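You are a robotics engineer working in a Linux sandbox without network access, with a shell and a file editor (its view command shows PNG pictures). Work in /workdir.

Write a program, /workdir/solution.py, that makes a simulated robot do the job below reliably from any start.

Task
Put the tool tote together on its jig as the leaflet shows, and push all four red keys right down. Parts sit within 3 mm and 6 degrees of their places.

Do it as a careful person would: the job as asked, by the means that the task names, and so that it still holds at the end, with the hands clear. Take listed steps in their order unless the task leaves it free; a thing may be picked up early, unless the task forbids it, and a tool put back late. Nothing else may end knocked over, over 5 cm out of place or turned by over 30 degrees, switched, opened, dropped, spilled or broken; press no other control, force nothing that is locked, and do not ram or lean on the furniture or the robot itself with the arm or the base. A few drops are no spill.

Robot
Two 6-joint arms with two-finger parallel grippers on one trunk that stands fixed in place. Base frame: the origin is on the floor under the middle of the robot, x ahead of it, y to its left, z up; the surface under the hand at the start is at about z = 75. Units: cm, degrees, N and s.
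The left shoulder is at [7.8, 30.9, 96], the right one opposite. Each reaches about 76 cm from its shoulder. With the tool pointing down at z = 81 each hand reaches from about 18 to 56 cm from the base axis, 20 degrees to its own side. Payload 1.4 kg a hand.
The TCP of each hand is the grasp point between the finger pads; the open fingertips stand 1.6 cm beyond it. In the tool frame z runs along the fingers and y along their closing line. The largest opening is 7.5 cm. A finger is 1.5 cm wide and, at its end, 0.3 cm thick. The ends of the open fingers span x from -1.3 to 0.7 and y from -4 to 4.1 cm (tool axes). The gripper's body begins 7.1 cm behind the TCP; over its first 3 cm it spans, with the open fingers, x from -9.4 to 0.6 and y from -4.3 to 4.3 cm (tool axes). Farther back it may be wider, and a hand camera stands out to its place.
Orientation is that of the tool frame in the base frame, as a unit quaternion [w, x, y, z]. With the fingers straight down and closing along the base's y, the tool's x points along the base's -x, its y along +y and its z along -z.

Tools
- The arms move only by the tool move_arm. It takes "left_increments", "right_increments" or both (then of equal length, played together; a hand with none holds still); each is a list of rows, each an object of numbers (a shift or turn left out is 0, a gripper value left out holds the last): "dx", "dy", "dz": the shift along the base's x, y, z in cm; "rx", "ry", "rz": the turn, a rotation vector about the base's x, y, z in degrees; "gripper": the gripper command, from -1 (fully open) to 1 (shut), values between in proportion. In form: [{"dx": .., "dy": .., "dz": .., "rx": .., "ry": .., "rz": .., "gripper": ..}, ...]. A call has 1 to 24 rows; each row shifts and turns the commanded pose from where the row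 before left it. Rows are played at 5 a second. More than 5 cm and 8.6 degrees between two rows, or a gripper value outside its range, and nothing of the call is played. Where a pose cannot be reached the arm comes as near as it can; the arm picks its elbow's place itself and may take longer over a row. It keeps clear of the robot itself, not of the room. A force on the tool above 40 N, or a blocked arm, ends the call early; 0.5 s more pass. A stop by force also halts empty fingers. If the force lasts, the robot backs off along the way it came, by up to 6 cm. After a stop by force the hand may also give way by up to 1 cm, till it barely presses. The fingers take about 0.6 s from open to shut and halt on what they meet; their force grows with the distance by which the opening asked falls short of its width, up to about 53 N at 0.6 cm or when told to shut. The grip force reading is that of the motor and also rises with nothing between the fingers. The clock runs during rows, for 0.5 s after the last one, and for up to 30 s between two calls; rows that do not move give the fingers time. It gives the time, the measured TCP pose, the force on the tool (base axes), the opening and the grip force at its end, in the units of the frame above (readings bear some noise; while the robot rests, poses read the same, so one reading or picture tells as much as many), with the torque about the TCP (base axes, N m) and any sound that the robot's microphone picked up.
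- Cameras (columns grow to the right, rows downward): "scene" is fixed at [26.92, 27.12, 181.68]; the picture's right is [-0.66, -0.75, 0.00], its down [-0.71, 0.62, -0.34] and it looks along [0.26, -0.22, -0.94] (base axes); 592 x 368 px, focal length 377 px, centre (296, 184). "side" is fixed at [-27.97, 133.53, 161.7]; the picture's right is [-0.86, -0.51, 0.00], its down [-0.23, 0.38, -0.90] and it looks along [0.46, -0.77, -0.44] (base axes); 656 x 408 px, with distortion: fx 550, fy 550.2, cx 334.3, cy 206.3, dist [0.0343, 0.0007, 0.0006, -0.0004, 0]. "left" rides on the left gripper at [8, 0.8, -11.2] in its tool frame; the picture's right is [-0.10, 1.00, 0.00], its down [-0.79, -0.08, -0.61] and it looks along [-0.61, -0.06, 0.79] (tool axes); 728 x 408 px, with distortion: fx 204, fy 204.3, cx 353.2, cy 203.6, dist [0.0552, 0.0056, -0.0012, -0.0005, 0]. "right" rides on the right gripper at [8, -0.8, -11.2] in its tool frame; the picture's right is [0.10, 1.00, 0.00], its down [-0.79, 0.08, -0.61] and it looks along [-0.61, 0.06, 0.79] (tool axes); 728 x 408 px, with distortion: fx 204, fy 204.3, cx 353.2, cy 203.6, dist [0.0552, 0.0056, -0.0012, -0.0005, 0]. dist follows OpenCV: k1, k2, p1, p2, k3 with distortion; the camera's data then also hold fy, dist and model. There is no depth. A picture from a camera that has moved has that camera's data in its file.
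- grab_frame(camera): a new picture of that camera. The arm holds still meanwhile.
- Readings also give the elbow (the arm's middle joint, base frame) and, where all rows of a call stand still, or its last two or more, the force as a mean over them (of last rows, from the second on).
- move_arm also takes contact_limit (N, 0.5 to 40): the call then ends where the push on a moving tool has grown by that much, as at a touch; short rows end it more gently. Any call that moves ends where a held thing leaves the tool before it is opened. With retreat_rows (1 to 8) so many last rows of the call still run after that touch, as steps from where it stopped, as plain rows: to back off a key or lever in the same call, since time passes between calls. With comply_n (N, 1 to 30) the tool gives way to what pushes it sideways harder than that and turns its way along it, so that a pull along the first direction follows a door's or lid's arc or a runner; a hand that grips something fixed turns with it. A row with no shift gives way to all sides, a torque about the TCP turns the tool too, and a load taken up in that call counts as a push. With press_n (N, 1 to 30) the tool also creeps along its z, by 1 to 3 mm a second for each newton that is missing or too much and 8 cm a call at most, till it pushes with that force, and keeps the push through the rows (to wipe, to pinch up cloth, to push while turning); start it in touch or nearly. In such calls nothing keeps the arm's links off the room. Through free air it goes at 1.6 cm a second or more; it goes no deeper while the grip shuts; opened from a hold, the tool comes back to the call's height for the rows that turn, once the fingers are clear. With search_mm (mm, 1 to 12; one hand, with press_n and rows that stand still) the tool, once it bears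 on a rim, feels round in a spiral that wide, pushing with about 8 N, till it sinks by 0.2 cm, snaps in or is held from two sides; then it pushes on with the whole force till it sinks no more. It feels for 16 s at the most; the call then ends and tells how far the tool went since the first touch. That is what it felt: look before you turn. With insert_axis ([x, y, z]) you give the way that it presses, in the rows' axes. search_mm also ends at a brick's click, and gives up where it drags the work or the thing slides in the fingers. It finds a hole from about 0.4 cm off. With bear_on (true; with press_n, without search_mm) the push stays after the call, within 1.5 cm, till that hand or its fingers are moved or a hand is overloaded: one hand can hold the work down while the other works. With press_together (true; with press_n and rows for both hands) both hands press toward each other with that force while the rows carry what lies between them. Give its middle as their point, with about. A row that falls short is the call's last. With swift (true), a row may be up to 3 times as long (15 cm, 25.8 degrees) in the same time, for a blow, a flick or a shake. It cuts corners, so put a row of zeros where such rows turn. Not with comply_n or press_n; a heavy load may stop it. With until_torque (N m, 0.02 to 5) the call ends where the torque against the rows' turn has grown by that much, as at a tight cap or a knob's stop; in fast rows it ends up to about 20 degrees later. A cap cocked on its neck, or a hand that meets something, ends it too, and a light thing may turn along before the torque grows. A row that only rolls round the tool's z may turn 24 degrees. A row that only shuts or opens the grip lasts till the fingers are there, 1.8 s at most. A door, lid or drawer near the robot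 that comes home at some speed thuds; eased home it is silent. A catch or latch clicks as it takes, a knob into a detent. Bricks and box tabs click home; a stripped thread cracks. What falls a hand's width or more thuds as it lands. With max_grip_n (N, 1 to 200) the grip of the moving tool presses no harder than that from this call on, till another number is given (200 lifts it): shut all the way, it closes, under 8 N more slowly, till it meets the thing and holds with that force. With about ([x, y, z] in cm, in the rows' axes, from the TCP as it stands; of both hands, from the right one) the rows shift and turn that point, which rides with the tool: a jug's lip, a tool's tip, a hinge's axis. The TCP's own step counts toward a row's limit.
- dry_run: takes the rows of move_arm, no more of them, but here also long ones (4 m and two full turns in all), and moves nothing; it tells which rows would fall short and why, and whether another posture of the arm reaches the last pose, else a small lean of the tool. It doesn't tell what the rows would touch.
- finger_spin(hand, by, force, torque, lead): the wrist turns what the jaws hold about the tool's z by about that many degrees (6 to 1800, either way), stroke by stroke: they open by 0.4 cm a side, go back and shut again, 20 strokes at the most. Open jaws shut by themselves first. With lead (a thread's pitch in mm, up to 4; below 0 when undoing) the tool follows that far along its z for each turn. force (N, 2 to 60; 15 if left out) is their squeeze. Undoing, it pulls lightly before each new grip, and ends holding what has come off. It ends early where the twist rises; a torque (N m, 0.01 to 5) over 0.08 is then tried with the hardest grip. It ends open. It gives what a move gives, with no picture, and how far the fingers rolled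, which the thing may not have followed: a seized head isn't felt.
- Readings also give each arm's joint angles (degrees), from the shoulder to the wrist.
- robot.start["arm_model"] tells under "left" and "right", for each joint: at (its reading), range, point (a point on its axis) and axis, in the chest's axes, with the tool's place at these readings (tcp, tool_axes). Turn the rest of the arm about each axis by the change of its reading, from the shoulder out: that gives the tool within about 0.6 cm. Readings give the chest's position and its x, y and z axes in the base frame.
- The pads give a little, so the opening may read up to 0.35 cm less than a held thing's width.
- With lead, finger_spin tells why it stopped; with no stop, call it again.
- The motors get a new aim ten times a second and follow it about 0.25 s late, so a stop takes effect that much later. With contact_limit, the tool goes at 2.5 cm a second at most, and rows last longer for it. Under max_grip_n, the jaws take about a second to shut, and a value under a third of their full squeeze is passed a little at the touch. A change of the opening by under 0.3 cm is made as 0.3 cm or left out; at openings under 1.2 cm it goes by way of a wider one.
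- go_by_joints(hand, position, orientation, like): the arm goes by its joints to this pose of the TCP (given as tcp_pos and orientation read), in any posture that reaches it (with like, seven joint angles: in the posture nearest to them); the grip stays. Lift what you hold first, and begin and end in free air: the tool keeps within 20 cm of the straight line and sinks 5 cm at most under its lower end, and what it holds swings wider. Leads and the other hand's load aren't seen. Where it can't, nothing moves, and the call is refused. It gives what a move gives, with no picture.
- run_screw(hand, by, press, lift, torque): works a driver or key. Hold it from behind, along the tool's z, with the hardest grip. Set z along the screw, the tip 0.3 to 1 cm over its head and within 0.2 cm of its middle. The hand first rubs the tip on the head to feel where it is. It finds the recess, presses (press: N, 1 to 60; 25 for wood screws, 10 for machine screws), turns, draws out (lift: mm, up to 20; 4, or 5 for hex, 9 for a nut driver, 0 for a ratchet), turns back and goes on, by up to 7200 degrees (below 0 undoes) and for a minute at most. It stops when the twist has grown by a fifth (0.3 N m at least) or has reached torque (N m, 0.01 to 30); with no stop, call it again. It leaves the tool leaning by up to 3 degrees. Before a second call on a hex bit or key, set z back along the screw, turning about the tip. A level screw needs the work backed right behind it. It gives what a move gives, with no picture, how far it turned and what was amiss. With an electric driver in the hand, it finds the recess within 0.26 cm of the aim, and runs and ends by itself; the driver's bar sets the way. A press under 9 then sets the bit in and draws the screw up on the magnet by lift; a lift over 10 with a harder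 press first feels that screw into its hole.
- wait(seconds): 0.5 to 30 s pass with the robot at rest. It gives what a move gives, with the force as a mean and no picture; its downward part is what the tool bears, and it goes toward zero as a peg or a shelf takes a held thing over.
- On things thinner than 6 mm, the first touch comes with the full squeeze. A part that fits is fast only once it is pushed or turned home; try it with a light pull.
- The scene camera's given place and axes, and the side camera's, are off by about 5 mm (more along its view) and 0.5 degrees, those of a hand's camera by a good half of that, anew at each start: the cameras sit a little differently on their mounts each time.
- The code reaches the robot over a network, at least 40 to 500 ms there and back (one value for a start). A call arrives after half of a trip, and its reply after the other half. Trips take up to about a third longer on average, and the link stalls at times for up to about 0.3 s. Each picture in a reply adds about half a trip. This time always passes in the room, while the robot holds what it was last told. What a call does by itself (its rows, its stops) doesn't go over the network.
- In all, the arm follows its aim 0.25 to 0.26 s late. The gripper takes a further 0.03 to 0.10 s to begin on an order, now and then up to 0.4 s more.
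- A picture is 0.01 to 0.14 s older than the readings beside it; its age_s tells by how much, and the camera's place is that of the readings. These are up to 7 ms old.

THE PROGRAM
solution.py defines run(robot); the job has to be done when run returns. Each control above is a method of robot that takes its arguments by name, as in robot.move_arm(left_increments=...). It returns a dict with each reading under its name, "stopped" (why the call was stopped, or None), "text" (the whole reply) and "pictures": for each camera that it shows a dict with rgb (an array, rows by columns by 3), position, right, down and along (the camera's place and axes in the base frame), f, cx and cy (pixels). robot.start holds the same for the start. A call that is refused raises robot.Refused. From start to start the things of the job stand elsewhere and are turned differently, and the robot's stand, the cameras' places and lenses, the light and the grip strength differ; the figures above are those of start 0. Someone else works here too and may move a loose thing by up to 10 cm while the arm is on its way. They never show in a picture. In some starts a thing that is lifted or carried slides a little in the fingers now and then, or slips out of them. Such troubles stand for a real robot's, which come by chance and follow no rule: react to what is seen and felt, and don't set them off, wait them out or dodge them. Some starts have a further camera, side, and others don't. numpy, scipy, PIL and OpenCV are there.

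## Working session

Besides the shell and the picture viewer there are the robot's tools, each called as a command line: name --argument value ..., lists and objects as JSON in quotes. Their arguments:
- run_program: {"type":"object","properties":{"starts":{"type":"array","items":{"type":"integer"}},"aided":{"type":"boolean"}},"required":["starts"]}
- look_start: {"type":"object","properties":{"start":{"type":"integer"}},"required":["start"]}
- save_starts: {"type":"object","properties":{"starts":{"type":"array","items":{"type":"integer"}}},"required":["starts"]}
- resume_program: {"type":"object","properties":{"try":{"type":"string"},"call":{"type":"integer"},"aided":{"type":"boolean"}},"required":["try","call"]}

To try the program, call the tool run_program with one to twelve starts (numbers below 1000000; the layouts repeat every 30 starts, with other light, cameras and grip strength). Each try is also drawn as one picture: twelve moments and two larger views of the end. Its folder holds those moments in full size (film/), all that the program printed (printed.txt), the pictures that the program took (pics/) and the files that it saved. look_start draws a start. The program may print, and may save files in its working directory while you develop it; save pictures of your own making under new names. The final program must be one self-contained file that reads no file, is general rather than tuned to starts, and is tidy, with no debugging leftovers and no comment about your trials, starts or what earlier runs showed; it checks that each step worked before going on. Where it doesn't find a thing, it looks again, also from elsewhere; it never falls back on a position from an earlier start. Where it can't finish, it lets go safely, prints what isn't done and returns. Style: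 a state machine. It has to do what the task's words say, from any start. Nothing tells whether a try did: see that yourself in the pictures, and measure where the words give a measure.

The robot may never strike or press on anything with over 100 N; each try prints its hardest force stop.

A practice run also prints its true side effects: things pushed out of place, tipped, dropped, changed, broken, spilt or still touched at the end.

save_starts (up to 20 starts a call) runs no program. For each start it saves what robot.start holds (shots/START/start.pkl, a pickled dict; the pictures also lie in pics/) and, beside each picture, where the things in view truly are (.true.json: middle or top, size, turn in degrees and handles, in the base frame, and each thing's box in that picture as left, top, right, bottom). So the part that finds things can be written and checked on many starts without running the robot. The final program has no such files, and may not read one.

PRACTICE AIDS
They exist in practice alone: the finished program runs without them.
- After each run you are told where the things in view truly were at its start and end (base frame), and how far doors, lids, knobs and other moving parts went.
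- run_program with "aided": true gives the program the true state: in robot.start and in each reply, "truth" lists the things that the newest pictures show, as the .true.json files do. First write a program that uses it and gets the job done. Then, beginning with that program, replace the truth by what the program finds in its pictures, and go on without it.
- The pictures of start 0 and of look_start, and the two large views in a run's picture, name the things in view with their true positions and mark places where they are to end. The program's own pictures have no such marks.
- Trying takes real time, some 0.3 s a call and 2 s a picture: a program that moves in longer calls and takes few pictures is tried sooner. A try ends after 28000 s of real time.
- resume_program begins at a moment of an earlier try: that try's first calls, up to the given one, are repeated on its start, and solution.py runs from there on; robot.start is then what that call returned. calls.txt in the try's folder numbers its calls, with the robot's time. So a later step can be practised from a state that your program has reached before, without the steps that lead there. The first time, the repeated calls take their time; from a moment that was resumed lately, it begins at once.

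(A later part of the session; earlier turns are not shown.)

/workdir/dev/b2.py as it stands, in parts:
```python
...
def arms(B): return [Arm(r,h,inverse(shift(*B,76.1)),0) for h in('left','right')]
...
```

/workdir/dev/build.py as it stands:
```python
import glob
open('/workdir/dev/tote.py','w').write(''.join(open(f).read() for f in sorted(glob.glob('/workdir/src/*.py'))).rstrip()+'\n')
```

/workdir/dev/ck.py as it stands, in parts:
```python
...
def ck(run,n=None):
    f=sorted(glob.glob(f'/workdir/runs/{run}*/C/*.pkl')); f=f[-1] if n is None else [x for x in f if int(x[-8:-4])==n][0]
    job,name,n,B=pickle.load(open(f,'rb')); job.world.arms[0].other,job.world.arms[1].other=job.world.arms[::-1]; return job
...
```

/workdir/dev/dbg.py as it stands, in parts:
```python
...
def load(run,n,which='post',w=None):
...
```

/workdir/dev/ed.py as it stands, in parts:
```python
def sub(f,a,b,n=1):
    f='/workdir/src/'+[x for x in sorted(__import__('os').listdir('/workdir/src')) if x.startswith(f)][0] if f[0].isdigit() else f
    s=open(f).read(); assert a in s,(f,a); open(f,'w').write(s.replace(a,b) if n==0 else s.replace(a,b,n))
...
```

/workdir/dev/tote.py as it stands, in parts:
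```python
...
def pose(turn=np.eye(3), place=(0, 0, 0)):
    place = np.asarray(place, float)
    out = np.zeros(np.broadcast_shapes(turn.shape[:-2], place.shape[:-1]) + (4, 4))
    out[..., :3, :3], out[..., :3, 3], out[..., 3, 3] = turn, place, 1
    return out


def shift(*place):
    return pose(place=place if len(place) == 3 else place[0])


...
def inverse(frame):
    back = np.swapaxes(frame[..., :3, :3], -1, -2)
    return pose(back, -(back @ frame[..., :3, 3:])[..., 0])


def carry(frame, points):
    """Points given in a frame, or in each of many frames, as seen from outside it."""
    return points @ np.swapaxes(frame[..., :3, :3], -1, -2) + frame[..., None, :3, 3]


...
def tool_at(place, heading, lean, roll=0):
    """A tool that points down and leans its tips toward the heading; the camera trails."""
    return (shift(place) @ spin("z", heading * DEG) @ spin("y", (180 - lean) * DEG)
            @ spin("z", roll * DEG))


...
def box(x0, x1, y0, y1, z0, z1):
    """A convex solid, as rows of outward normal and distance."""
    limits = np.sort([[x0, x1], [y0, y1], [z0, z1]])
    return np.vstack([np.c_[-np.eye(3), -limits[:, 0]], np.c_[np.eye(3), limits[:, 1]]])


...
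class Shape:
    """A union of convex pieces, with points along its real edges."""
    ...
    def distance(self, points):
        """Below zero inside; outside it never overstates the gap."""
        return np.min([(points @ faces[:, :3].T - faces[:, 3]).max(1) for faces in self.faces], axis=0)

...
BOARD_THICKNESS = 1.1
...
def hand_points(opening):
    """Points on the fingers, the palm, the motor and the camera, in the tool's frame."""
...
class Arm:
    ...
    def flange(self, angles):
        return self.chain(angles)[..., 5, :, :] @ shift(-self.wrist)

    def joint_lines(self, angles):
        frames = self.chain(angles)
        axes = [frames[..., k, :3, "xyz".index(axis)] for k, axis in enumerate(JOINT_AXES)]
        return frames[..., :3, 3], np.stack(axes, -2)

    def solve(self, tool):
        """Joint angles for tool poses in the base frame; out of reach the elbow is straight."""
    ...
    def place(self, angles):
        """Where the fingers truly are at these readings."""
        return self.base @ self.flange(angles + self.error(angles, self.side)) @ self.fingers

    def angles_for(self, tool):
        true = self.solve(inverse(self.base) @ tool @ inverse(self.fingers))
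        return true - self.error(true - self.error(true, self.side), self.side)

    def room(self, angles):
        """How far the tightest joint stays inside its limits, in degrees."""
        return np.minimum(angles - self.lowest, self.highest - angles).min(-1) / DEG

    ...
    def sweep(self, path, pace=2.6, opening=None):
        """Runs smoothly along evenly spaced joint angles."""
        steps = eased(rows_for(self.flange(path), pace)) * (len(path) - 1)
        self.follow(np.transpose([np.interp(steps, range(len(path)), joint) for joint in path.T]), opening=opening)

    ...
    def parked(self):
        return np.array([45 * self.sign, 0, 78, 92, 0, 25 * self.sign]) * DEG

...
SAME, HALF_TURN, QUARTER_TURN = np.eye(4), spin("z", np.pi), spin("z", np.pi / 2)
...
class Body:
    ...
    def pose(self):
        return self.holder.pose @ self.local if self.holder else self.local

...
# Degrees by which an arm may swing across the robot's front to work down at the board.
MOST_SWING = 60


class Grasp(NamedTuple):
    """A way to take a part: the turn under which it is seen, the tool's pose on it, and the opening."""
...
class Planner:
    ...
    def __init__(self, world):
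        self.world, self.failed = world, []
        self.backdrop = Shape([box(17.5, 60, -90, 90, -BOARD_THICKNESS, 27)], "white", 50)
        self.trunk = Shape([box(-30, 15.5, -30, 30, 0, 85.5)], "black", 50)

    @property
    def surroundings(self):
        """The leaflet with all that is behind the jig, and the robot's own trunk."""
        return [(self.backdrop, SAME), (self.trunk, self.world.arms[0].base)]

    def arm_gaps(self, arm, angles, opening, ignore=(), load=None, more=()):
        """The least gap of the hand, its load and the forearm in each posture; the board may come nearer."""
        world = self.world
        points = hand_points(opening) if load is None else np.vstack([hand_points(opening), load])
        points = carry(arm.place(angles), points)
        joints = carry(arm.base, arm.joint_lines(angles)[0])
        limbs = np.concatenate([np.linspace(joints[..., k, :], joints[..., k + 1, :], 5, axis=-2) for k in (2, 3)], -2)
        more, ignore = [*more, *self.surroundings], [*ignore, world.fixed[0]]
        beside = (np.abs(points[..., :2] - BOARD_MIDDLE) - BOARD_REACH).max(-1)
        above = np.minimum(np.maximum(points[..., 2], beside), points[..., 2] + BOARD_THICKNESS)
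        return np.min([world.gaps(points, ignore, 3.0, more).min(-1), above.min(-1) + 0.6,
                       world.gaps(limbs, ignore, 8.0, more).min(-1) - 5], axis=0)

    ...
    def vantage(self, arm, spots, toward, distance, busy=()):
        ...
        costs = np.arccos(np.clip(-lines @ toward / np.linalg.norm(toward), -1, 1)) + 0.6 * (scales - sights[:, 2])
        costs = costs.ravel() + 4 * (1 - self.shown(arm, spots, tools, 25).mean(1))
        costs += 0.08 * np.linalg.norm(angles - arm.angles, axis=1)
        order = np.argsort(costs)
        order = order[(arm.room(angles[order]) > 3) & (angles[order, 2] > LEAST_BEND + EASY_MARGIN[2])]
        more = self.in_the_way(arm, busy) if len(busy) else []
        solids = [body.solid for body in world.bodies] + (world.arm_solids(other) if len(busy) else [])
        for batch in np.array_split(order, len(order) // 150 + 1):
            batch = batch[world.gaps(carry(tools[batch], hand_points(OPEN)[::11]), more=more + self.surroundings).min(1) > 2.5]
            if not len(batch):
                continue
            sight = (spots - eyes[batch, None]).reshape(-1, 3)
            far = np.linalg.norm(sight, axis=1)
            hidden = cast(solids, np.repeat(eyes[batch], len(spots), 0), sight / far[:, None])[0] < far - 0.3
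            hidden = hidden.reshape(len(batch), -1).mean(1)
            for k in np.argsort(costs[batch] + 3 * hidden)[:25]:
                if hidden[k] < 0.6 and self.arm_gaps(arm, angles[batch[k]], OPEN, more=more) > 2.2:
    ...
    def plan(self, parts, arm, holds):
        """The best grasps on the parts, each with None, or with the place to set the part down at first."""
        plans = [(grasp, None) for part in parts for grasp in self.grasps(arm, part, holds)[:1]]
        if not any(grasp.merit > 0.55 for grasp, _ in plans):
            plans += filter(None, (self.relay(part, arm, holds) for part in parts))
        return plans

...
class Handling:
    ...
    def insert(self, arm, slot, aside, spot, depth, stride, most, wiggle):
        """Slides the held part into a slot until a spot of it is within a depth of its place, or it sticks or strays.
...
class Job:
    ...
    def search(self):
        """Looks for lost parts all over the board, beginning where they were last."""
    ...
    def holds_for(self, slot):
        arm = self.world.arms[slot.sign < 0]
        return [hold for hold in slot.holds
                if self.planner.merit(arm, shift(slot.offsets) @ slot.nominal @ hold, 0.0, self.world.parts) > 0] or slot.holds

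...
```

```bash
cd /workdir && cat dev/ck.py && cat > dev/t1.py <<'E'
import sys; sys.path.insert(0,'dev')
from ck import *
import tote as T, numpy as np
np.set_printoptions(precision=1,suppress=True,linewidth=200)
for call in (768,803):
    j=ck('039_start19',call)
    slot,arm=j.slot,j.arm
    parts=[p for p in j.world.parts if p.name=='key' and p.known and not p.slot]
    plans=j.planner.plan(parts,arm,j.holds_for(slot))
    for g,pl in plans:
        tool=g.part.pose@g.turn@g.hold
        a=arm.angles_for(tool)
        print(call,g.merit,pl is None,'tool',tool[:3,3],'z',tool[:3,2],'x',tool[:3,0],'angles',a/T.DEG)
        P=arm.joint_lines(a)[0]
        print(' joints',P)
        pts=T.carry(T.inverse(arm.base)@tool,T.hand_points(g.opening))
        print(' hand min x',pts[pts[:,0].argmin()], 'tcp', (T.inverse(arm.base)@tool)[:3,3])
        print(' gap',j.planner.trunk.distance(pts).min())
E
python dev/t1.py; sed -n '/^\[748\] == relay/,/^\[772\] ##/p' runs/039_start19/log.txt | cut -c1-260 | grep -v "look " | head -40
```

```text
import sys,glob; sys.path.insert(0,'/workdir/dev')
from dbg import *
def ck(run,n=None):
    f=sorted(glob.glob(f'/workdir/runs/{run}*/C/*.pkl')); f=f[-1] if n is None else [x for x in f if int(x[-8:-4])==n][0]
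    job,name,n,B=pickle.load(open(f,'rb')); job.world.arms[0].other,job.world.arms[1].other=job.world.arms[::-1]; return job
def why(pl,arm,goal,opening=None):
    load=carry(arm.held.local,arm.held.shape.outline) if arm.held else None; widest=max(arm.opening,opening or 0)
    for level in (-9,3,6,9,12,15,18,21,25):
        legs=pl.way(arm,goal,level,widest,load)
        print(level,'up',pl.arm_gaps(arm,legs[0],arm.opening,load=load).round(1)[:12],'across %.1f'%pl.arm_gaps(arm,legs[1],widest,load=load).min(),'down',pl.arm_gaps(arm,legs[2],opening or arm.opening,load=load).round(1)[-12:])
768 0.7061977477838123 True tool [-18.5  -3.8   1.8] z [ 0.6  0.2 -0.8] x [-0.7 -0.3 -0.6] angles [ 52.3  18.1 128.8  -9.5  20.9  23.3]
 joints [[  6.  -30.   91.9]
 [  7.2 -28.4  96. ]
 [ 12.2 -21.9 121.1]
 [ 20.6 -11.  100. ]
 [ 23.7  -7.1  94.5]
 [ 23.7  -7.1  94.5]]
 hand min x [14.4 -9.3 80.7] tcp [30.6 -6.1 78.1]
 gap -1.0621545421876029
803 1.0 True tool [-18.5  -8.9   1.8] z [ 0.7  0.2 -0.7] x [-0.7 -0.2 -0.7] angles [ 46.1  12.9 142.3 -23.5  19.   16.8]
 joints [[  6.  -30.   91.9]
 [  7.4 -28.6  96. ]
 [ 11.5 -24.3 121.7]
 [ 18.8 -16.7  98.8]
 [ 22.6 -12.7  93.9]
 [ 22.6 -12.7  93.9]]
 hand min x [ 14.2 -14.3  79.5] tcp [ 30.5 -11.2  78.1]
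 gap -1.3239890704849202
[748] == relay right key of the handle t=1114
[753]  travel l (-17.64 -3.41 3.24) miss (-0.10 0.07 -0.14 | 0.1 0.6 -0.2) room 25
[754]  watch key at (-16.25 9.55 -10.44 | 78.0 -54.7 -53.8) inhand (-0.07 -0.01 -0.05 | 0.0 0.1 0.2) true(-16.4 -3.0 2.4 y-5 t91) est-true(0.06 -0.03 -0.07)
[755]  slide l  to (-17.65 -3.41 2.35) miss (0.11 -0.03 0.08 | -0.2 -0.3 0.2) F [-3.  3.  1.]
[756]  watch key at (-16.52 9.62 -11.58 | 77.5 -54.1 -54.7) inhand (-0.07 -0.01 -0.03 | 0.1 0.1 0.2) true(-16.7 -2.9 1.3 y126 t90) est-true(0.09 -0.05 -0.11)
[757]  slide l T to (-17.65 -3.40 1.72) miss (-0.05 0.06 -0.02 | 0.1 0.0 0.2) F [ 4. -4.  0.]
[758]  grip l 2.92 -> 2.9
[763]  travel l (-27.89 52.73 27.29) miss (0.06 -0.17 0.03 | 0.6 -0.3 -0.2) room 5
[767]  travel r (-17.23 3.64 4.56) miss (-0.34 -0.22 -0.40 | -0.5 0.4 0.3) room 18
[768]  find key (-16.60 -3.10 0.64) [ 0.    1.   -0.01] yaw 20 true(-16.5 -3.1 0.7 y175 t90) est-true(-0.10 -0.00 -0.06)
[768] == fetch right key of the handle t=1151
[772] !! None ["right hand out of reach, approached as far as the arm can: row 4 (row 4: the arm would meet the robot's body; short by 0.9 cm and 0.0 degrees)", "right joints allow a turn about the tool's z of: [90.0, -150.0]"]
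[772] ## right key of the handle, fetch: the right arm was stopped: out of reach
```

View /workdir/start0/pics/000_side.png

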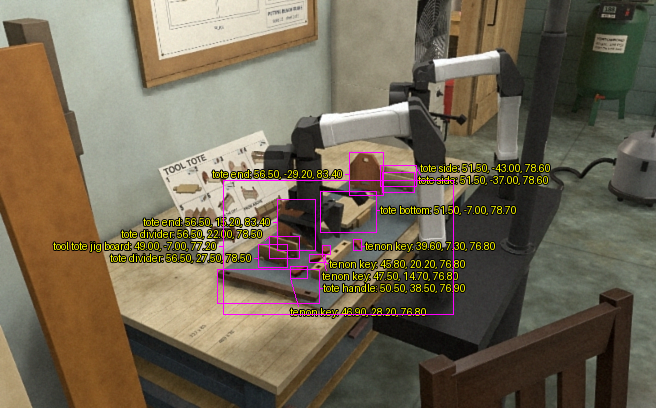

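```bash
cd /workdir && cat r.sh && cat > solution.py <<'E'
import sys,re,pickle; sys.path.insert(0,'/workdir/dev')
import numpy as np, tote as T
def run(robot):
    arm=T.Arm(robot,'right',np.eye(4),0); left=T.Arm(robot,'left',np.eye(4),0); arm.other=left; left.other=arm
    left.sweep(np.linspace(left.angles,left.parked(),5))
    rng=np.random.default_rng(1); out=[]
    while len(out)<120:
        y=rng.uniform(-40,15); z=rng.choice([77.5,78,80,83,87,92]); h=rng.uniform(-100,100); lean=rng.uniform(0,55); roll=rng.choice([0,0,180])
        xs=np.linspace(40,19,22)
        tools=np.array([T.tool_at((x,y,z),h,lean,roll) for x in xs])
        A=arm.solve(tools); ok=arm.room(A)>0
        n=np.argmin(np.r_[ok,False])
        if n<8: continue
        A=A[:n]
        rows=arm.rows(np.vstack([(arm.angles+A[0])/2,A]),(99,180))
        text=robot.dry_run(right_increments=rows)['text']
        out.append((A,tools[:n],text))
    pickle.dump(out,open('probe.pkl','wb'))
    print(out[0][2][:600]); print(out[5][2][:600])
E
```

```text
#!/bin/bash
# r.sh RUN CALL 'stop expression'  -> writes the dev stub
cd /workdir; python dev/build.py
R=None; [ "$1" != "-" ] && R="('$1',$2)"
cat > solution.py <<F
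import os; os.environ['OMP_NUM_THREADS']='1'; os.environ['OPENBLAS_NUM_THREADS']='1'
import sys; sys.path.insert(0,'/workdir/dev')
from dbg import *
def run(robot):
    drive(robot,$R,lambda j,s:${3:-False})
F
python -c "
import sys; sys.path.insert(0,'dev')
import dbg"
```

run_program --starts '[19]' --aided true

```text
start 19: the program ran to its end; ended at 24 s after 121 calls; force stops 0; side effects: none; picture: runs/040_start19/film.png
truly, at the start (base frame, cm): tote end middle [56.5, -24.2, 83.4], turned -90.0 degrees; tote handle middle [49.5, 43.9, 76.9], turned 149.0 degrees; tote end middle [56.5, 20.2, 83.4], turned 90.0 degrees; tenon key middle [35.2, 31.6, 76.8], turned -62.0 degrees; tote side middle [51.5, -32.0, 78.6], turned 0.0 degrees; tenon key middle [48.1, 25.0, 76.8], turned -116.0 degrees; tote side middle [51.5, -38.0, 78.6], turned 180.0 degrees; tenon key middle [41.5, 22.1, 78.9], turned -90.0 degrees; tote divider middle [56.5, 27.0, 78.5], turned 0.0 degrees; tenon key middle [45.7, 17.1, 76.8], turned 96.0 degrees; tote divider middle [56.5, 32.5, 78.5], turned 0.0 degrees; tote bottom middle [51.5, -2.0, 78.7], turned -90.0 degrees; tool tote jig board middle [49.0, -2.0, 77.2], turned -90.0 degrees
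truly, at the end (base frame, cm): tote end middle [56.5, -24.2, 83.4], turned -90.0 degrees; tote handle middle [49.5, 43.9, 76.9], turned 149.0 degrees; tote end middle [56.5, 20.2, 83.4], turned 90.0 degrees; tenon key middle [35.2, 31.6, 76.8], turned -62.0 degrees; tote side middle [51.5, -32.0, 78.6], turned 0.0 degrees; tenon key middle [48.1, 25.0, 76.8], turned -116.0 degrees; tote side middle [51.5, -38.0, 78.6], turned 180.0 degrees; tenon key middle [41.5, 22.1, 78.9], turned -90.0 degrees; tote divider middle [56.5, 27.0, 78.5], turned 0.0 degrees; tenon key middle [45.7, 17.1, 76.8], turned 96.0 degrees; tote divider middle [56.5, 32.5, 78.5], turned 0.0 degrees; tote bottom middle [51.5, -2.0, 78.7], turned -90.0 degrees; tool tote jig board middle [49.0, -2.0, 77.2], turned -90.0 degrees
every row is in reach
every row is in reach
```

```bash
cd /workdir && cat > dev/t2.py <<'E'
import sys,re,pickle; sys.path.insert(0,'dev')
import numpy as np, tote as T
np.set_printoptions(precision=1,suppress=True,linewidth=200)
out=pickle.load(open('runs/040_start19/probe.pkl','rb'))
H=T.hand_points(7.5)
free=[]
for A,tools,text in out:
    m=re.search(r"row (\d+): the arm would meet the robot's body; short by ([\d.]+)",text)
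    if not m:
        if 'every' not in text: print('??',text[:150])
        P=T.carry(tools[-1],H); free.append((P[P[:,2]<86][:,0].min() if (P[:,2]<86).any() else 99, P[P[:,0]<15.5][:,2].min() if (P[:,0]<15.5).any() else 199)); continue
    k=int(m[1])-2
    if k<0: print('first row'); continue
    t=T.shift(float(m[2]),0,0)@tools[k]
    P=T.carry(t,H); i=np.argmin(np.maximum(P[:,0]-15.5,P[:,2]-83)); 
    print(k,m[2],'tcp',t[:3,3],'pt',P[i],'local',H[i],'ang',A[k]/T.DEG)
print(np.array(sorted(free))[:12].T)
E
python dev/t2.py | sort -k5 | head -60
```

```text
 [199.   86.5 199.   93.   87.3  86.8  88.8  96.8  90.   86.7 199.  199. ]]
18 1.0 tcp [23.  -3.1 83. ] pt [17.4 -2.4 84.5] local [-2.8  4.8 -1.6] ang [ 65.6  24.4  96.9  59.6   1.  -47.1]
9 1.0 tcp [32.  -5.9 80. ] pt [15.7 -2.2 79.2] local [ 10.8  -2.1 -12.6] ang [ 61.2  25.6 112.7  30.8  51.3  76.1]
10 0.5 tcp [30.5  0.1 77.5] pt [15.7  7.8 76.7] local [ 10.8  -2.1 -12.6] ang [ 66.8  46.8  81.7  65.8  50.5 108.2]
20 1.2 tcp [21.2  0.6 83. ] pt [17.  -2.2 84.2] local [ 0.8 -4.8 -1.6] ang [ 68.6  25.2  94.4  67.7  20.1 110.3]
10 0.9 tcp [30.9  1.3 77.5] pt [14.2  0.  78.9] local [  8.6  -2.1 -14.3] ang [ 67.5  33.5 110.7  11.2  49.6  59. ]
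[[ 15.7  15.9  16.2  16.3  16.5  17.   17.   17.7  18.   18.4  18.5  19.4]
20 0.8 tcp [20.8  4.  80. ] pt [16.7 -0.2 83.9] local [ 0.8 -5.8 -4. ] ang [63.6 31.2 93.  56.4  6.1 95.6]
18 0.4 tcp [22.4  4.8 80. ] pt [16.7  1.9 84.2] local [ 0.8 -6.  -4.6] ang [ 65.7  35.7  84.9  65.1  14.7 111.8]
18 0.8 tcp [22.8  5.7 78. ] pt [16.2  7.  82.9] local [ 0.8  6.5 -5.1] ang [65.8 39.3 84.5 47.2  0.1  0.7]
18 1.3 tcp [23.3  5.8 83. ] pt [15.7 -5.8 83.9] local [  9.1   2.1 -10.3] ang [ 66.   13.7 123.4  -1.8   0.3   0.3]
12 0.6 tcp [28.6  6.  87. ] pt [16.9  1.6 84.6] local [-9.7  6.5 -5.1] ang [ 78.   36.5  84.4  58.2  40.1 -91.5]
20 0.8 tcp [20.8  6.1 83. ] pt [17.1  2.1 84.7] local [ 0.8 -5.1 -2.4] ang [ 75.8  34.5  80.9  69.7  30.4 100. ]
9 1.2 tcp [32.2  6.2 83. ] pt [17.2  3.5 85. ] local [ 10.   -2.1 -11.5] ang [64.3 31.1 91.  35.5 35.8 54.8]
17 0.9 tcp [23.9  6.7 78. ] pt [14.3 -6.4 82.2] local [ 10.8   2.1 -12.6] ang [ 65.8  27.1 112.5   5.8   2.6   3.8]
18 0.6 tcp [22.6  9.2 80. ] pt [16.8  6.9 84.3] local [-0.2  6.  -4.6] ang [ 66.4  34.6  88.   38.7 -10.9 -29.2]
17 0.8 tcp [23.8 -0.1 77.5] pt [16.6  0.8 83.8] local [ 0.8  6.5 -7. ] ang [ 60.5  24.8 111.9  23.6   1.    2.8]
9 1.1 tcp [32.1 -0.6 78. ] pt [15.6  1.7 77.7] local [ 10.8  -2.1 -12.6] ang [ 64.4  34.3 103.1  30.4  49.4  74.2]
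13 1.1 tcp [28.1 -0.6 80. ] pt [16.6 -7.1 84.5] local [  9.1   2.1 -10.3] ang [ 56.6  18.9 116.   16.6   8.7  15.7]
18 0.4 tcp [22.4 -0.9 83. ] pt [17.3  1.6 84.2] local [-2.8  4.8 -1.6] ang [ 66.7  35.1  81.7  70.    3.7 -28.7]
9 0.8 tcp [31.8 -2.5 80. ] pt [15.6  0.2 83. ] local [ 10.8  -2.1 -12.6] ang [ 58.2  27.3 103.6  37.3  37.4  70.9]
18 0.7 tcp [22.7 -3.7 78. ] pt [16.4 -1.3 82.8] local [ 0.8  6.5 -5.1] ang [ 58.5  23.2 111.8  33.4   1.    4.7]
17 0.6 tcp [23.6 -4.  77.5] pt [16.  -6.6 82.8] local [ 0.8  6.5 -7. ] ang [ 52.9  14.3 135.   -2.3 -11.5 -17.1]
20 0.5 tcp [20.5 -4.7 83. ] pt [17.2 -8.6 84. ] local [ 0.8 -4.8 -1.6] ang [ 68.7  13.8 111.2  56.3  27.7  92.7]
9 1.2 tcp [32.2 -6.8 80. ] pt [15.6 -5.  80.1] local [ 10.8  -2.1 -12.6] ang [ 58.4  20.6 119.8  20.   45.6  63.6]
10 0.8 tcp [30.8 -8.  83. ] pt [ 17.5 -11.7  84.7] local [  9.1   2.1 -10.3] ang [ 47.9   2.7 133.5   4.9  15.3  18.1]
16 0.4 tcp [24.4 -9.1 77.5] pt [ 14.2 -21.5  82.1] local [ 10.8   2.1 -12.6] ang [ 47.    8.6 142.3  -3.7  -6.2  -9.5]
18 0.6 tcp [22.6 -9.5 80. ] pt [16.9 -8.8 84.1] local [ 0.8  5.8 -4. ] ang [ 57.8  27.3 103.2  57.8   3.4 -22.4]
15 0.8 tcp [25.8 -9.8 77.5] pt [ 15.1 -19.5  82.5] local [ 10.    2.1 -11.5] ang [ 46.    9.6 138.6   2.3  -2.3  -4.1]
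21 0.4 tcp [ 19.4 -10.7  87. ] pt [ 16.7 -13.3  85.2] local [ 0.8 -3.8  1.6] ang [ 62.    0.2 115.7  71.1  22.1 108.1]
21 1.0 tcp [ 20. -27.  92.] pt [ 17.4 -24.2  90.4] local [0.8 3.8 1.6] ang [-38.5 -42.7 138.1  88.  -52.2 -94.2]
21 1.2 tcp [ 20.2 -19.9  80. ] pt [ 16.6 -15.3  84. ] local [ 0.8  5.8 -4. ] ang [ 36.1   0.5 135.6  41.4   0.4   8.1]
21 1.2 tcp [ 20.2 -20.3  83. ] pt [ 17.  -24.1  84.3] local [ 0.8 -4.8 -1.6] ang [ 39.9 -18.7 141.   50.2  16.4  64.7]
21 1.2 tcp [ 20.2 -21.6  87. ] pt [ 16.9 -19.9  85.2] local [0.8 3.8 1.6] ang [ 31.3 -30.5 137.6  57.2  -8.  -26.3]
20 0.4 tcp [ 20.4 -20.4  87. ] pt [ 16.7 -21.4  85.3] local [ 0.8 -3.8  1.6] ang [ 23.4 -19.  131.5  67.4   3.9  88.2]
20 0.4 tcp [ 20.4 -29.7  92. ] pt [ 17.7 -32.4  90.3] local [ 0.8 -3.8  1.6] ang [ 41.1 -34.1 132.8  86.3  46.1  96.8]
20 0.5 tcp [ 20.5 -16.4  87. ] pt [ 17.1 -17.9  85.4] local [-0.4  3.8  1.6] ang [ 65.8   9.2 114.5  71.6  14.9 -43.5]
20 0.5 tcp [ 20.5 -25.7  83. ] pt [ 16.7 -28.5  83.7] local [ 0.8 -4.7 -0.8] ang [  8.6 -15.7 139.5  52.8   4.2  50.8]
20 0.5 tcp [ 20.5 -27.6  78. ] pt [ 16.2 -32.5  83. ] local [ 0.8 -6.5 -5.1] ang [  3.   -2.5 145.1  33.6   2.5  33.4]
20 0.5 tcp [ 20.5 -27.6  87. ] pt [ 16.9 -26.6  85.3] local [0.8 3.8 1.6] ang [ -22.1  -20.4  136.6   75.7  -40.1 -108.1]
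20 0.6 tcp [ 20.6 -16.7  87. ] pt [ 16.9 -16.9  85.2] local [0.8 3.8 1.6] ang [ 35.8 -21.6 133.5  53.9 -21.1 -54.9]
20 1.3 tcp [ 21.3 -19.4  87. ] pt [ 18.3 -16.5  85.8] local [0.8 4.2 1.1] ang [ 37.2 -16.3 129.4  57.1  -0.2  -1. ]
19 0.6 tcp [ 21.6 -18.2  83. ] pt [ 17.1 -20.5  84.2] local [ 0.8 -4.8 -1.6] ang [ 45.7  -7.  132.9  55.5  23.1  93.5]
19 0.6 tcp [ 21.6 -24.1  83. ] pt [ 16.9 -24.3  83.9] local [ 0.8  4.7 -0.8] ang [ 39.1  -0.3 130.5  56.2   6.4 -44.6]
19 1.1 tcp [ 22.1 -35.4  92. ] pt [ 19.6 -38.2  90.3] local [ 0.8 -3.8  1.6] ang [  2.  -51.8 138.1  64.9  30.7  43. ]
19 1.2 tcp [ 22.2 -33.5  83. ] pt [ 16.9 -32.3  84.6] local [ 0.8 -5.1 -2.4] ang [  7.3 -19.3 143.4  54.9  33.   88.3]
18 0.5 tcp [ 22.5 -35.8  77.5] pt [ 16.2 -37.9  83.5] local [ 0.8 -6.5 -6.2] ang [-24.    2.7 141.4  29.8   4.   33.2]
18 0.8 tcp [ 22.8 -32.6  80. ] pt [ 16.6 -34.1  84.3] local [ 0.8 -6.  -4.6] ang [ -9.6 -11.5 144.9  37.1  11.   48.8]
18 0.8 tcp [ 22.8 -35.9  83. ] pt [ 17.1 -33.8  84.7] local [ 0.8 -5.4 -3.2] ang [ 11.1 -11.9 143.4  51.8  45.8  94.5]
18 0.9 tcp [ 22.9 -23.   80. ] pt [ 16.8 -25.3  84. ] local [ 0.8 -6.  -4.6] ang [ 30.   -8.1 142.6  40.8  21.   77. ]
18 0.9 tcp [ 22.9 -30.2  77.5] pt [ 16.1 -31.5  83.3] local [ 0.8 -6.5 -6.2] ang [ -2.1  -3.7 147.2  29.4  11.4  57.9]
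18 1.3 tcp [ 23.3 -12.7  78. ] pt [ 16.3 -12.3  83.6] local [ 0.8  6.5 -6.2] ang [ 46.4   6.3 136.1  19.8  -5.6 -17. ]
18 1.3 tcp [ 23.3 -28.   80. ] pt [ 16.4 -26.   84.1] local [ 0.8 -6.5 -5.1] ang [ 21.1  -4.9 141.1  49.9  27.6 103. ]
18 1.3 tcp [ 23.3 -38.9  80. ] pt [ 16.9 -40.1  83.9] local [ 0.8 -6.  -4.6] ang [-25.2 -13.9 148.2  26.   11.7  29.5]
17 0.5 tcp [ 23.5 -10.2  83. ] pt [ 16.7 -25.4  82.7] local [ 10.8   2.1 -12.6] ang [ 35.9 -12.7 153.   -4.1 -27.8 -25.9]
17 0.5 tcp [ 23.5 -17.9  77.5] pt [ 16.4 -11.7  83.8] local [-7.8  6.5 -5.1] ang [ 39.    8.3 134.6  31.8  -7.7 -55.5]
17 0.5 tcp [ 23.5 -29.5  83. ] pt [ 17.3 -28.6  85.1] local [-3.5  5.1 -2.4] ang [ 21.1 -15.8 141.6  53.7   4.5 -97.1]
16 1.0 tcp [ 25.  -29.1  83. ] pt [ 11.9 -25.9  86.5] local [  9.1  -2.1 -10.3] ang [ 13.2 -32.8 152.3  32.2  19.1  31.2]
16 1.1 tcp [ 25.1 -37.5  80. ] pt [ 17.1 -27.   84.5] local [  9.1  -2.1 -10.3] ang [-12.8 -12.6 148.7  23.4  21.8  44.9]
15 0.5 tcp [ 25.5 -23.8  83. ] pt [ 16.2 -13.9  82.1] local [-9.7  6.5 -7. ] ang [ 52.3  26.  117.6  63.7  31.  -45. ]
```

```bash
cd /workdir && cat dev/ed.py && python - <<'E'
import sys; sys.path.insert(0,'dev')
from ed import *
sub('60','''        self.backdrop = Shape([box(17.5, 60, -90, 90, -BOARD_THICKNESS, 27)], "white", 50)
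        self.trunk = Shape([box(-30, 15.5, -30, 30, 0, 85.5)], "black", 50)

    @property
    def surroundings(self):
        """The leaflet with all that is behind the jig, and the robot's own trunk."""
        return [(self.backdrop, SAME), (self.trunk, self.world.arms[0].base)]
''','''        self.backdrop = Shape([box(17.5, 60, -90, 90, -BOARD_THICKNESS, 27)], "white", 50), SAME
''')
sub('60','''        points = carry(arm.place(angles), points)
        joints''','''        trunk = (carry(arm.flange(angles), points)[..., ::2] - TRUNK_EDGE).max(-1)
        points = carry(arm.place(angles), points)
        joints''')
sub('60','[*more, *self.surroundings]','[*more, self.backdrop]')
sub('60','above.min(-1) + 0.6,\n','above.min(-1) + 0.6, trunk.min(-1),\n')
sub('60','more=more + self.surroundings','more=[*more, self.backdrop]')
sub('60','''MOST_SWING = 60
''','''MOST_SWING = 60
# The x and z of the front edge of the plate that carries the arms.
TRUNK_EDGE = np.array([16, 85.5])
''')
E
grep -n "surroundings\|trunk" src/*.py dev/dbg.py; cat src/50_world.py
```

```text
def sub(f,a,b,n=1):
    f='/workdir/src/'+[x for x in sorted(__import__('os').listdir('/workdir/src')) if x.startswith(f)][0] if f[0].isdigit() else f
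    s=open(f).read(); assert a in s,(f,a); open(f,'w').write(s.replace(a,b) if n==0 else s.replace(a,b,n))
def cut(f,start,end,new):
    f='/workdir/src/'+[x for x in sorted(__import__('os').listdir('/workdir/src')) if x.startswith(f)][0] if f[0].isdigit() else f
    s=open(f).read(); i=s.index(start); e=s.index(end,i+1) if end else len(s); open(f,'w').write(s[:i]+new+s[e:])
src/60_plan.py:44:        trunk = (carry(arm.flange(angles), points)[..., ::2] - TRUNK_EDGE).max(-1)
src/60_plan.py:51:        return np.min([world.gaps(points, ignore, 3.0, more).min(-1), above.min(-1) + 0.6, trunk.min(-1),

# ---------------------------------------------------------------- what is known about the scene

# Pixels by which a whole straight edge may seem to lie off its place.
LINE_ERROR = 0.3
# Below this share of agreeing edges a picture is not believed.
POOR_FIT = 0.3


def climb(score, start, doubt, rounds=5, count=240):
    """The best-scoring pose near the start, by drawing ever narrower samples."""
    random, middle = np.random.default_rng(0), np.zeros(6)
    for _ in range(rounds):
        trials = random.multivariate_normal(middle, doubt, count)
        best = trials[np.argsort(-score(start @ twist(trials)))[:count // 12]]
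        middle, doubt = best.mean(0), 0.8 * np.cov(best.T) + 0.1 * doubt
    return start @ twist(middle)


def tone_agreement(view, points, tones, cameras):
    """Correlation of the points' own tones with the picture, for each pose of the camera."""
    seen = sample(view.tone, view.project(points, cameras)) * TONE_WEIGHTS
    seen, tones = seen - seen.mean(-2, keepdims=True), (tones - tones.mean(0)) * TONE_WEIGHTS
    return (seen * tones).sum((-1, -2)) / (np.linalg.norm(seen, axis=(-1, -2)) * np.linalg.norm(tones) + 1e-9)


class Body:
    """A thing with a pose: fixed, lying loose, or riding in the hand that holds it."""

    def __init__(self, name, shape, place=None):
        self.name, self.shape, self.known = name, shape, place is not None
        self.local = place if self.known else np.eye(4)
        self.holder = self.block = self.slot = None

    @property
    def pose(self):
        return self.holder.pose @ self.local if self.holder else self.local

    @property
    def solid(self):
        return self.shape, self.pose


class World:
    """The bodies and the arms, with one covariance over all that is unknown about them."""

    def __init__(self, fixed, parts):
        self.fixed, self.parts, self.arms = fixed, parts, []
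        self.finger, self.carriage, self.palm = finger_shape(), carriage_shape(), palm_shape()
        self.wrist, self.limb = wrist_shape(), limb_shape()
        self.table = Shape([box(-23, 19, -50, 50, -3, -BOARD_THICKNESS)], "pine", 50)
        for k, part in enumerate(parts):
            part.block = np.arange(6 * k, 6 * k + 6)
        self.cov = np.diag(np.r_[np.tile(spread(0.01, 0.05), len(parts)), Arm.DOUBT, Arm.DOUBT] ** 2)

    @property
    def bodies(self):
        return self.fixed + [part for part in self.parts if part.known]

    def find_jig(self, view):
        """The pose of the robot's base frame from a fixed camera, and how well the jig matches there."""
        solids = [body.solid for body in self.bodies] + [(self.table, np.eye(4))]
        above = np.array(list(itertools.product(np.arange(-22.3, 19, 1.5), np.arange(-49.3, 50, 1.5), [30])))
        reach, which, _ = cast(solids, above, np.tile(-Z, (len(above), 1)))
        points, tones = above - np.outer(reach, Z), np.array([TONES[shape.material] for shape, _ in solids])[which]

        def score(jigs):
            return np.concatenate([tone_agreement(view, points, tones, inverse(batch) @ view.pose)
                                   for batch in np.array_split(jigs, len(jigs) // 200 + 1)])

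        guesses = np.array([shift(x, y, TABLE_HEIGHT + BOARD_THICKNESS) @ spin("z", angle * DEG) for x, y, angle
                            in itertools.product(range(34, 70, 3), range(-27, 28, 3), range(-24, 25, 8))])
        jig = climb(score, guesses[score(guesses).argmax()], np.diag(spread((2, 2, 0), (0, 0, 4)) ** 2))
        return inverse(jig), score(jig[None])[0]

    def link(self, body):
        out = body.holder.link(len(self.cov)) if body.holder else np.zeros((6, len(self.cov)))
        if body.block is not None:
            out[:, body.block] = adjoint(body.pose)
        return out

    def loosen(self, parts, sigmas, frame=None):
        """Allows for an unseen motion of the parts, all as one, in the axes of a frame."""
        frame = shift(parts[0].pose[:3, 3]) if frame is None else frame
        effect = np.zeros((len(self.cov), 6))
        for part in parts:
            effect[part.block] = adjoint(inverse(part.pose) @ frame) * sigmas
        self.cov = self.cov + effect @ effect.T

    def assume(self, part, place, sigmas, frame=None, holder=None):
        """Forgets what was known of a part and starts from a new guess."""
        part.holder, part.known = holder, True
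        part.local = inverse(holder.pose) @ place if holder else place
        self.cov = self.cov.copy()
        self.cov[part.block], self.cov[:, part.block] = 0, 0
        self.loosen([part], sigmas, frame)

    def relabel(self, part, turn):
        """Describes a part by a turn that leaves it the same."""
        change = np.eye(len(self.cov))
        change[np.ix_(part.block, part.block)] = adjoint(inverse(turn))
        part.local, self.cov = part.local @ turn, change @ self.cov @ change.T

    def doubt(self, part):
        """Standard deviations of a part's pose, in its own axes."""
        link = adjoint(inverse(part.pose)) @ self.link(part)
        return np.sqrt(np.diag(link @ self.cov @ link.T))

    def age(self, arm):
        """An arm's passing errors change as it moves."""
        keep = np.exp(-arm.travelled / (15 * DEG) - min(arm.travelled / DEG, 0.1))
        block, arm.travelled = arm.block[-6:], 0.0
        scale = np.ones(len(self.cov))
        scale[block] = keep
        self.cov = self.cov * scale * scale[:, None]
        self.cov[block, block] += (1 - keep ** 2) * (0.15 * DEG) ** 2
        arm.errors = arm.errors * np.array([1, 1, 1, keep])[:, None]
        arm.refresh()

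    def save(self):
        return self.cov, [dict(vars(thing)) for thing in self.parts + self.arms]

    def restore(self, saved):
        self.cov = saved[0]
        for thing, state in zip(self.parts + self.arms, saved[1]):
            vars(thing).update(state)

    def correct(self, step):
        for arm in self.arms:
            arm.correct(step)
        for part in self.parts:
            part.local = part.local @ twist(step[part.block])

    def hand_solids(self, arm, tool=None, opening=None):
        tool, half = arm.pose if tool is None else tool, shift(0, (opening or arm.opening) / 2, 0)
        jaws = (tool @ half, tool @ np.diag([1, -1, 1, 1]) @ half)
        return [*itertools.product((self.finger, self.carriage), jaws), (self.palm, tool)]

    def arm_solids(self, arm, tool=None):
        """The whole of an arm, roughly, as it stands in the way of the other one."""
        tool = arm.pose if tool is None else tool
        limbs = arm.base @ arm.chain(arm.angles_for(tool))[1:3]
        return self.hand_solids(arm, tool) + [(self.wrist, tool)] + [(self.limb, limb) for limb in limbs]

    def solids(self, arm, without=None):
        return [body.solid for body in self.bodies if body is not without] + self.hand_solids(arm) + self.arm_solids(arm.other)

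    def absorb(self, arm, view, fingers=False):
        """Moves the estimate until the model's edges lie on the picture's, and notes the share that do."""
        bodies, size = self.bodies, len(self.cov)
        camera = arm.link(size, camera=True)
        links = np.array([self.link(body) for body in bodies] + [arm.link(size)] * 2) - camera
        doubts = links @ self.cov @ links.transpose(0, 2, 1)
        moved, view.pose = np.zeros(size), arm.camera
        blind = view.blind_spot(self.hand_solids(arm)[2 * fingers:])
        blind = np.maximum(blind, np.minimum(view.blind_spot(self.arm_solids(arm.other)[:2]), 1))
        for scale in (8, 4, 2, 1.2, 0.7):
            solids = self.solids(arm)
            which, index, points, pixels, normals = view.edges(solids, range(len(bodies) + 2 * fingers))
            local = np.array([solids[i][0].points[k] for i, k in zip(which, index)])
            lines = np.unique([(i, solids[i][0].lines[k]) for i, k in zip(which, index)], axis=0, return_inverse=True)[1]
            gradient = view.gradient(points, normals)
            slopes = np.c_[gradient, np.cross(points, gradient)]
            doubt = np.sqrt(np.einsum("ni,nij,nj->n", slopes, doubts[which], slopes))
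            if scale > 1.2 and (doubt > scale / 2).sum() < 10:
                continue
            width = np.clip(1.5 * doubt, min(scale, 1), scale)
            offsets, strengths, plain = view.find_edges(solids, pixels, normals, int(3 * scale + 1), blind)
            trust = np.minimum(strengths / 0.35, 1) * np.sqrt(strengths / (strengths[:, :1] + 1e-6))
            for _ in range(4):
                frames = np.array([frame for _, frame in self.solids(arm)])[which]
                now = view.project(carry(frames, local[:, None])[:, 0])
                gaps = offsets - ((now - pixels) * normals).sum(1)[:, None]
                weights = trust / (1 + (gaps / width[:, None]) ** 2) ** 2
                pick = np.arange(len(gaps)), weights.argmax(1)
                gap, weight = gaps[pick], weights[pick] / (1.5 * width) ** 2
                weight /= 1 + LINE_ERROR ** 2 * np.bincount(lines, weight)[lines]
                information, pull = np.zeros((size, size)), np.zeros(size)
                for i in np.unique(which):
                    own = which == i
                    weighted = slopes[own].T * weight[own]
                    information += links[i].T @ (weighted @ slopes[own]) @ links[i]
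                    pull += links[i].T @ (weighted @ gap[own])
                system = np.eye(size) + self.cov @ information
                step = np.linalg.solve(system, self.cov @ pull - moved)
                self.correct(step)
                moved, view.pose = moved + step, arm.camera
        self.cov = np.linalg.solve(system, self.cov)
        self.cov = (self.cov + self.cov.T) / 2
        agrees = (np.abs(gap) < 1) & (strengths[pick] > 0.1)
        votes = plain * np.minimum(6 / np.bincount(lines)[lines], 1)
        view.fit = agrees[plain].mean()
        view.shares = {body: np.average(agrees, weights=votes * (which == i))
                       for i, body in enumerate(bodies) if votes[which == i].sum() > 8}

    def align(self, arm, view):
        """Brings a camera that is far off near enough for its edges to be matched."""
        view.pose = arm.camera
        solids = self.solids(arm) + [(self.table, np.eye(4))]
        rays = view.rays(view.grid(9).reshape(-1, 2))
        reach, which, _ = cast(solids, view.pose[:3, 3], rays)
        tones = np.array([TONES[shape.material] for shape, _ in solids])[which]
        use = (which >= 0) & (tones[:, 2] > TONES["black"][2])
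        points = view.pose[:3, 3] + rays[use] * reach[use, None]
        link = adjoint(inverse(view.pose)) @ arm.link(len(self.cov), camera=True)
        doubt = link @ self.cov @ link.T
        found = climb(lambda cameras: tone_agreement(view, points, tones[use], cameras), view.pose,
                      doubt + np.diag(spread(0.3, 1) ** 2), rounds=7)
        step = apart(inverse(view.pose) @ found, np.eye(4))
        self.correct(self.cov @ link.T @ np.linalg.solve(doubt, step))

    def look(self, arm, fingers=False):
        """Takes a picture with the arm's camera and learns from it."""
        for each in self.arms:
            self.age(each)
        view = View(arm.robot.grab_frame(camera=arm.name)["pictures"][arm.name])
        before, enough = self.save(), POOR_FIT
        if fingers:
            self.align(arm, view)
        self.absorb(arm, view, fingers)
        if view.fit < POOR_FIT and not fingers:
            self.restore(before)
            self.cov = self.cov + np.diag(np.isin(np.arange(len(self.cov)), arm.block[-6:]) * DEG ** 2)
            self.align(arm, view)
            self.absorb(arm, view)
            enough = 2 * POOR_FIT
        if view.fit < enough:
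            self.restore(before)
            view.pose, view.fit, view.shares = arm.camera, 0.0, {}
        self.balance(arm, view)
        return view

    def recapture(self, arm, view, part, sigmas, frame, guesses):
        """Where a part's edges agree badly, tries whether it has moved by more than was allowed for."""
        before, shares = self.save(), view.shares
        pixels, outcomes = view.project(carry(part.pose, part.shape.outline)), [(max(shares[part] + 0.17, 0.45), before, shares)]
        for guess in (part.pose, *guesses):
            part.local = part.local @ inverse(part.pose) @ guess
            self.loosen([part], sigmas, frame)
            self.absorb(arm, view)
            if np.linalg.norm(view.project(carry(part.pose, part.shape.outline)) - pixels, axis=1).max() > 1.5:
                outcomes.append((view.shares.get(part, 0), self.save(), view.shares))
            self.restore(before)
        _, best, view.shares = max(outcomes, key=lambda outcome: outcome[0])
        self.restore(best)
        view.pose = arm.camera
        return best is not before

    def balance(self, arm, view):
        """Takes the camera's colour cast from the blue of the board."""
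        pixels = view.grid(16).reshape(-1, 2)
        on_board = (cast(self.solids(arm), view.pose[:3, 3], view.rays(pixels))[1] == 0) & (sample(view.glare, pixels) == 0)
        if on_board.sum() > 40:
            arm.tint = np.median(sample(view.tone, pixels[on_board]), axis=0)[:2] - TONES["blue"][:2]
        view.tint = arm.tint

    def is_gone(self, arm, view, part):
        """Whether a part's place shows in a picture, with neither its colour nor its edges."""
        outline = view.project(carry(part.pose, part.shape.outline))
        low, high = np.clip([outline.min(0), outline.max(0)], 3, view.size - 4)
        pixels = np.stack(np.meshgrid(*np.linspace(low, high, 45).T), -1).reshape(-1, 2)
        which = cast(self.solids(arm), view.pose[:3, 3], view.rays(pixels))[1].reshape(45, 45)
        inner = cv2.erode((which == self.bodies.index(part)).astype(np.uint8), np.ones((3, 3))).ravel() > 0
        alike = sample(view.looks_like(part.shape.material).astype(np.float32), pixels)
        inner &= (alike > 0.5) | (sample(view.glare, pixels) == 0)
        shows = view.fit >= POOR_FIT and inner.mean() * np.prod(high - low) > 40
        return shows and alike[inner].mean() < 0.35 and view.shares.get(part, 0) < 0.5

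    def gaps(self, points, ignore=(), enough=3.0, more=()):
        """The gap from each point to the bodies that no hand holds, and to further solids."""
        flat = points.reshape(-1, 3)
        gaps = np.full(len(flat), float(enough))
        for shape, frame in [body.solid for body in self.bodies if not body.holder and body not in ignore] + [*more]:
            hull = carry(frame, np.array(list(itertools.product(*zip(shape.low, shape.high)))))
            near = np.flatnonzero(flat[:, 2] < hull[:, 2].max() + enough)
            near = near[((flat[near] > hull.min(0) - enough) & (flat[near] < hull.max(0) + enough)).all(1)]
            if len(near):
                gaps[near] = np.minimum(gaps[near], shape.distance(carry(inverse(frame), flat[near])))
        return gaps.reshape(points.shape[:-1])
```

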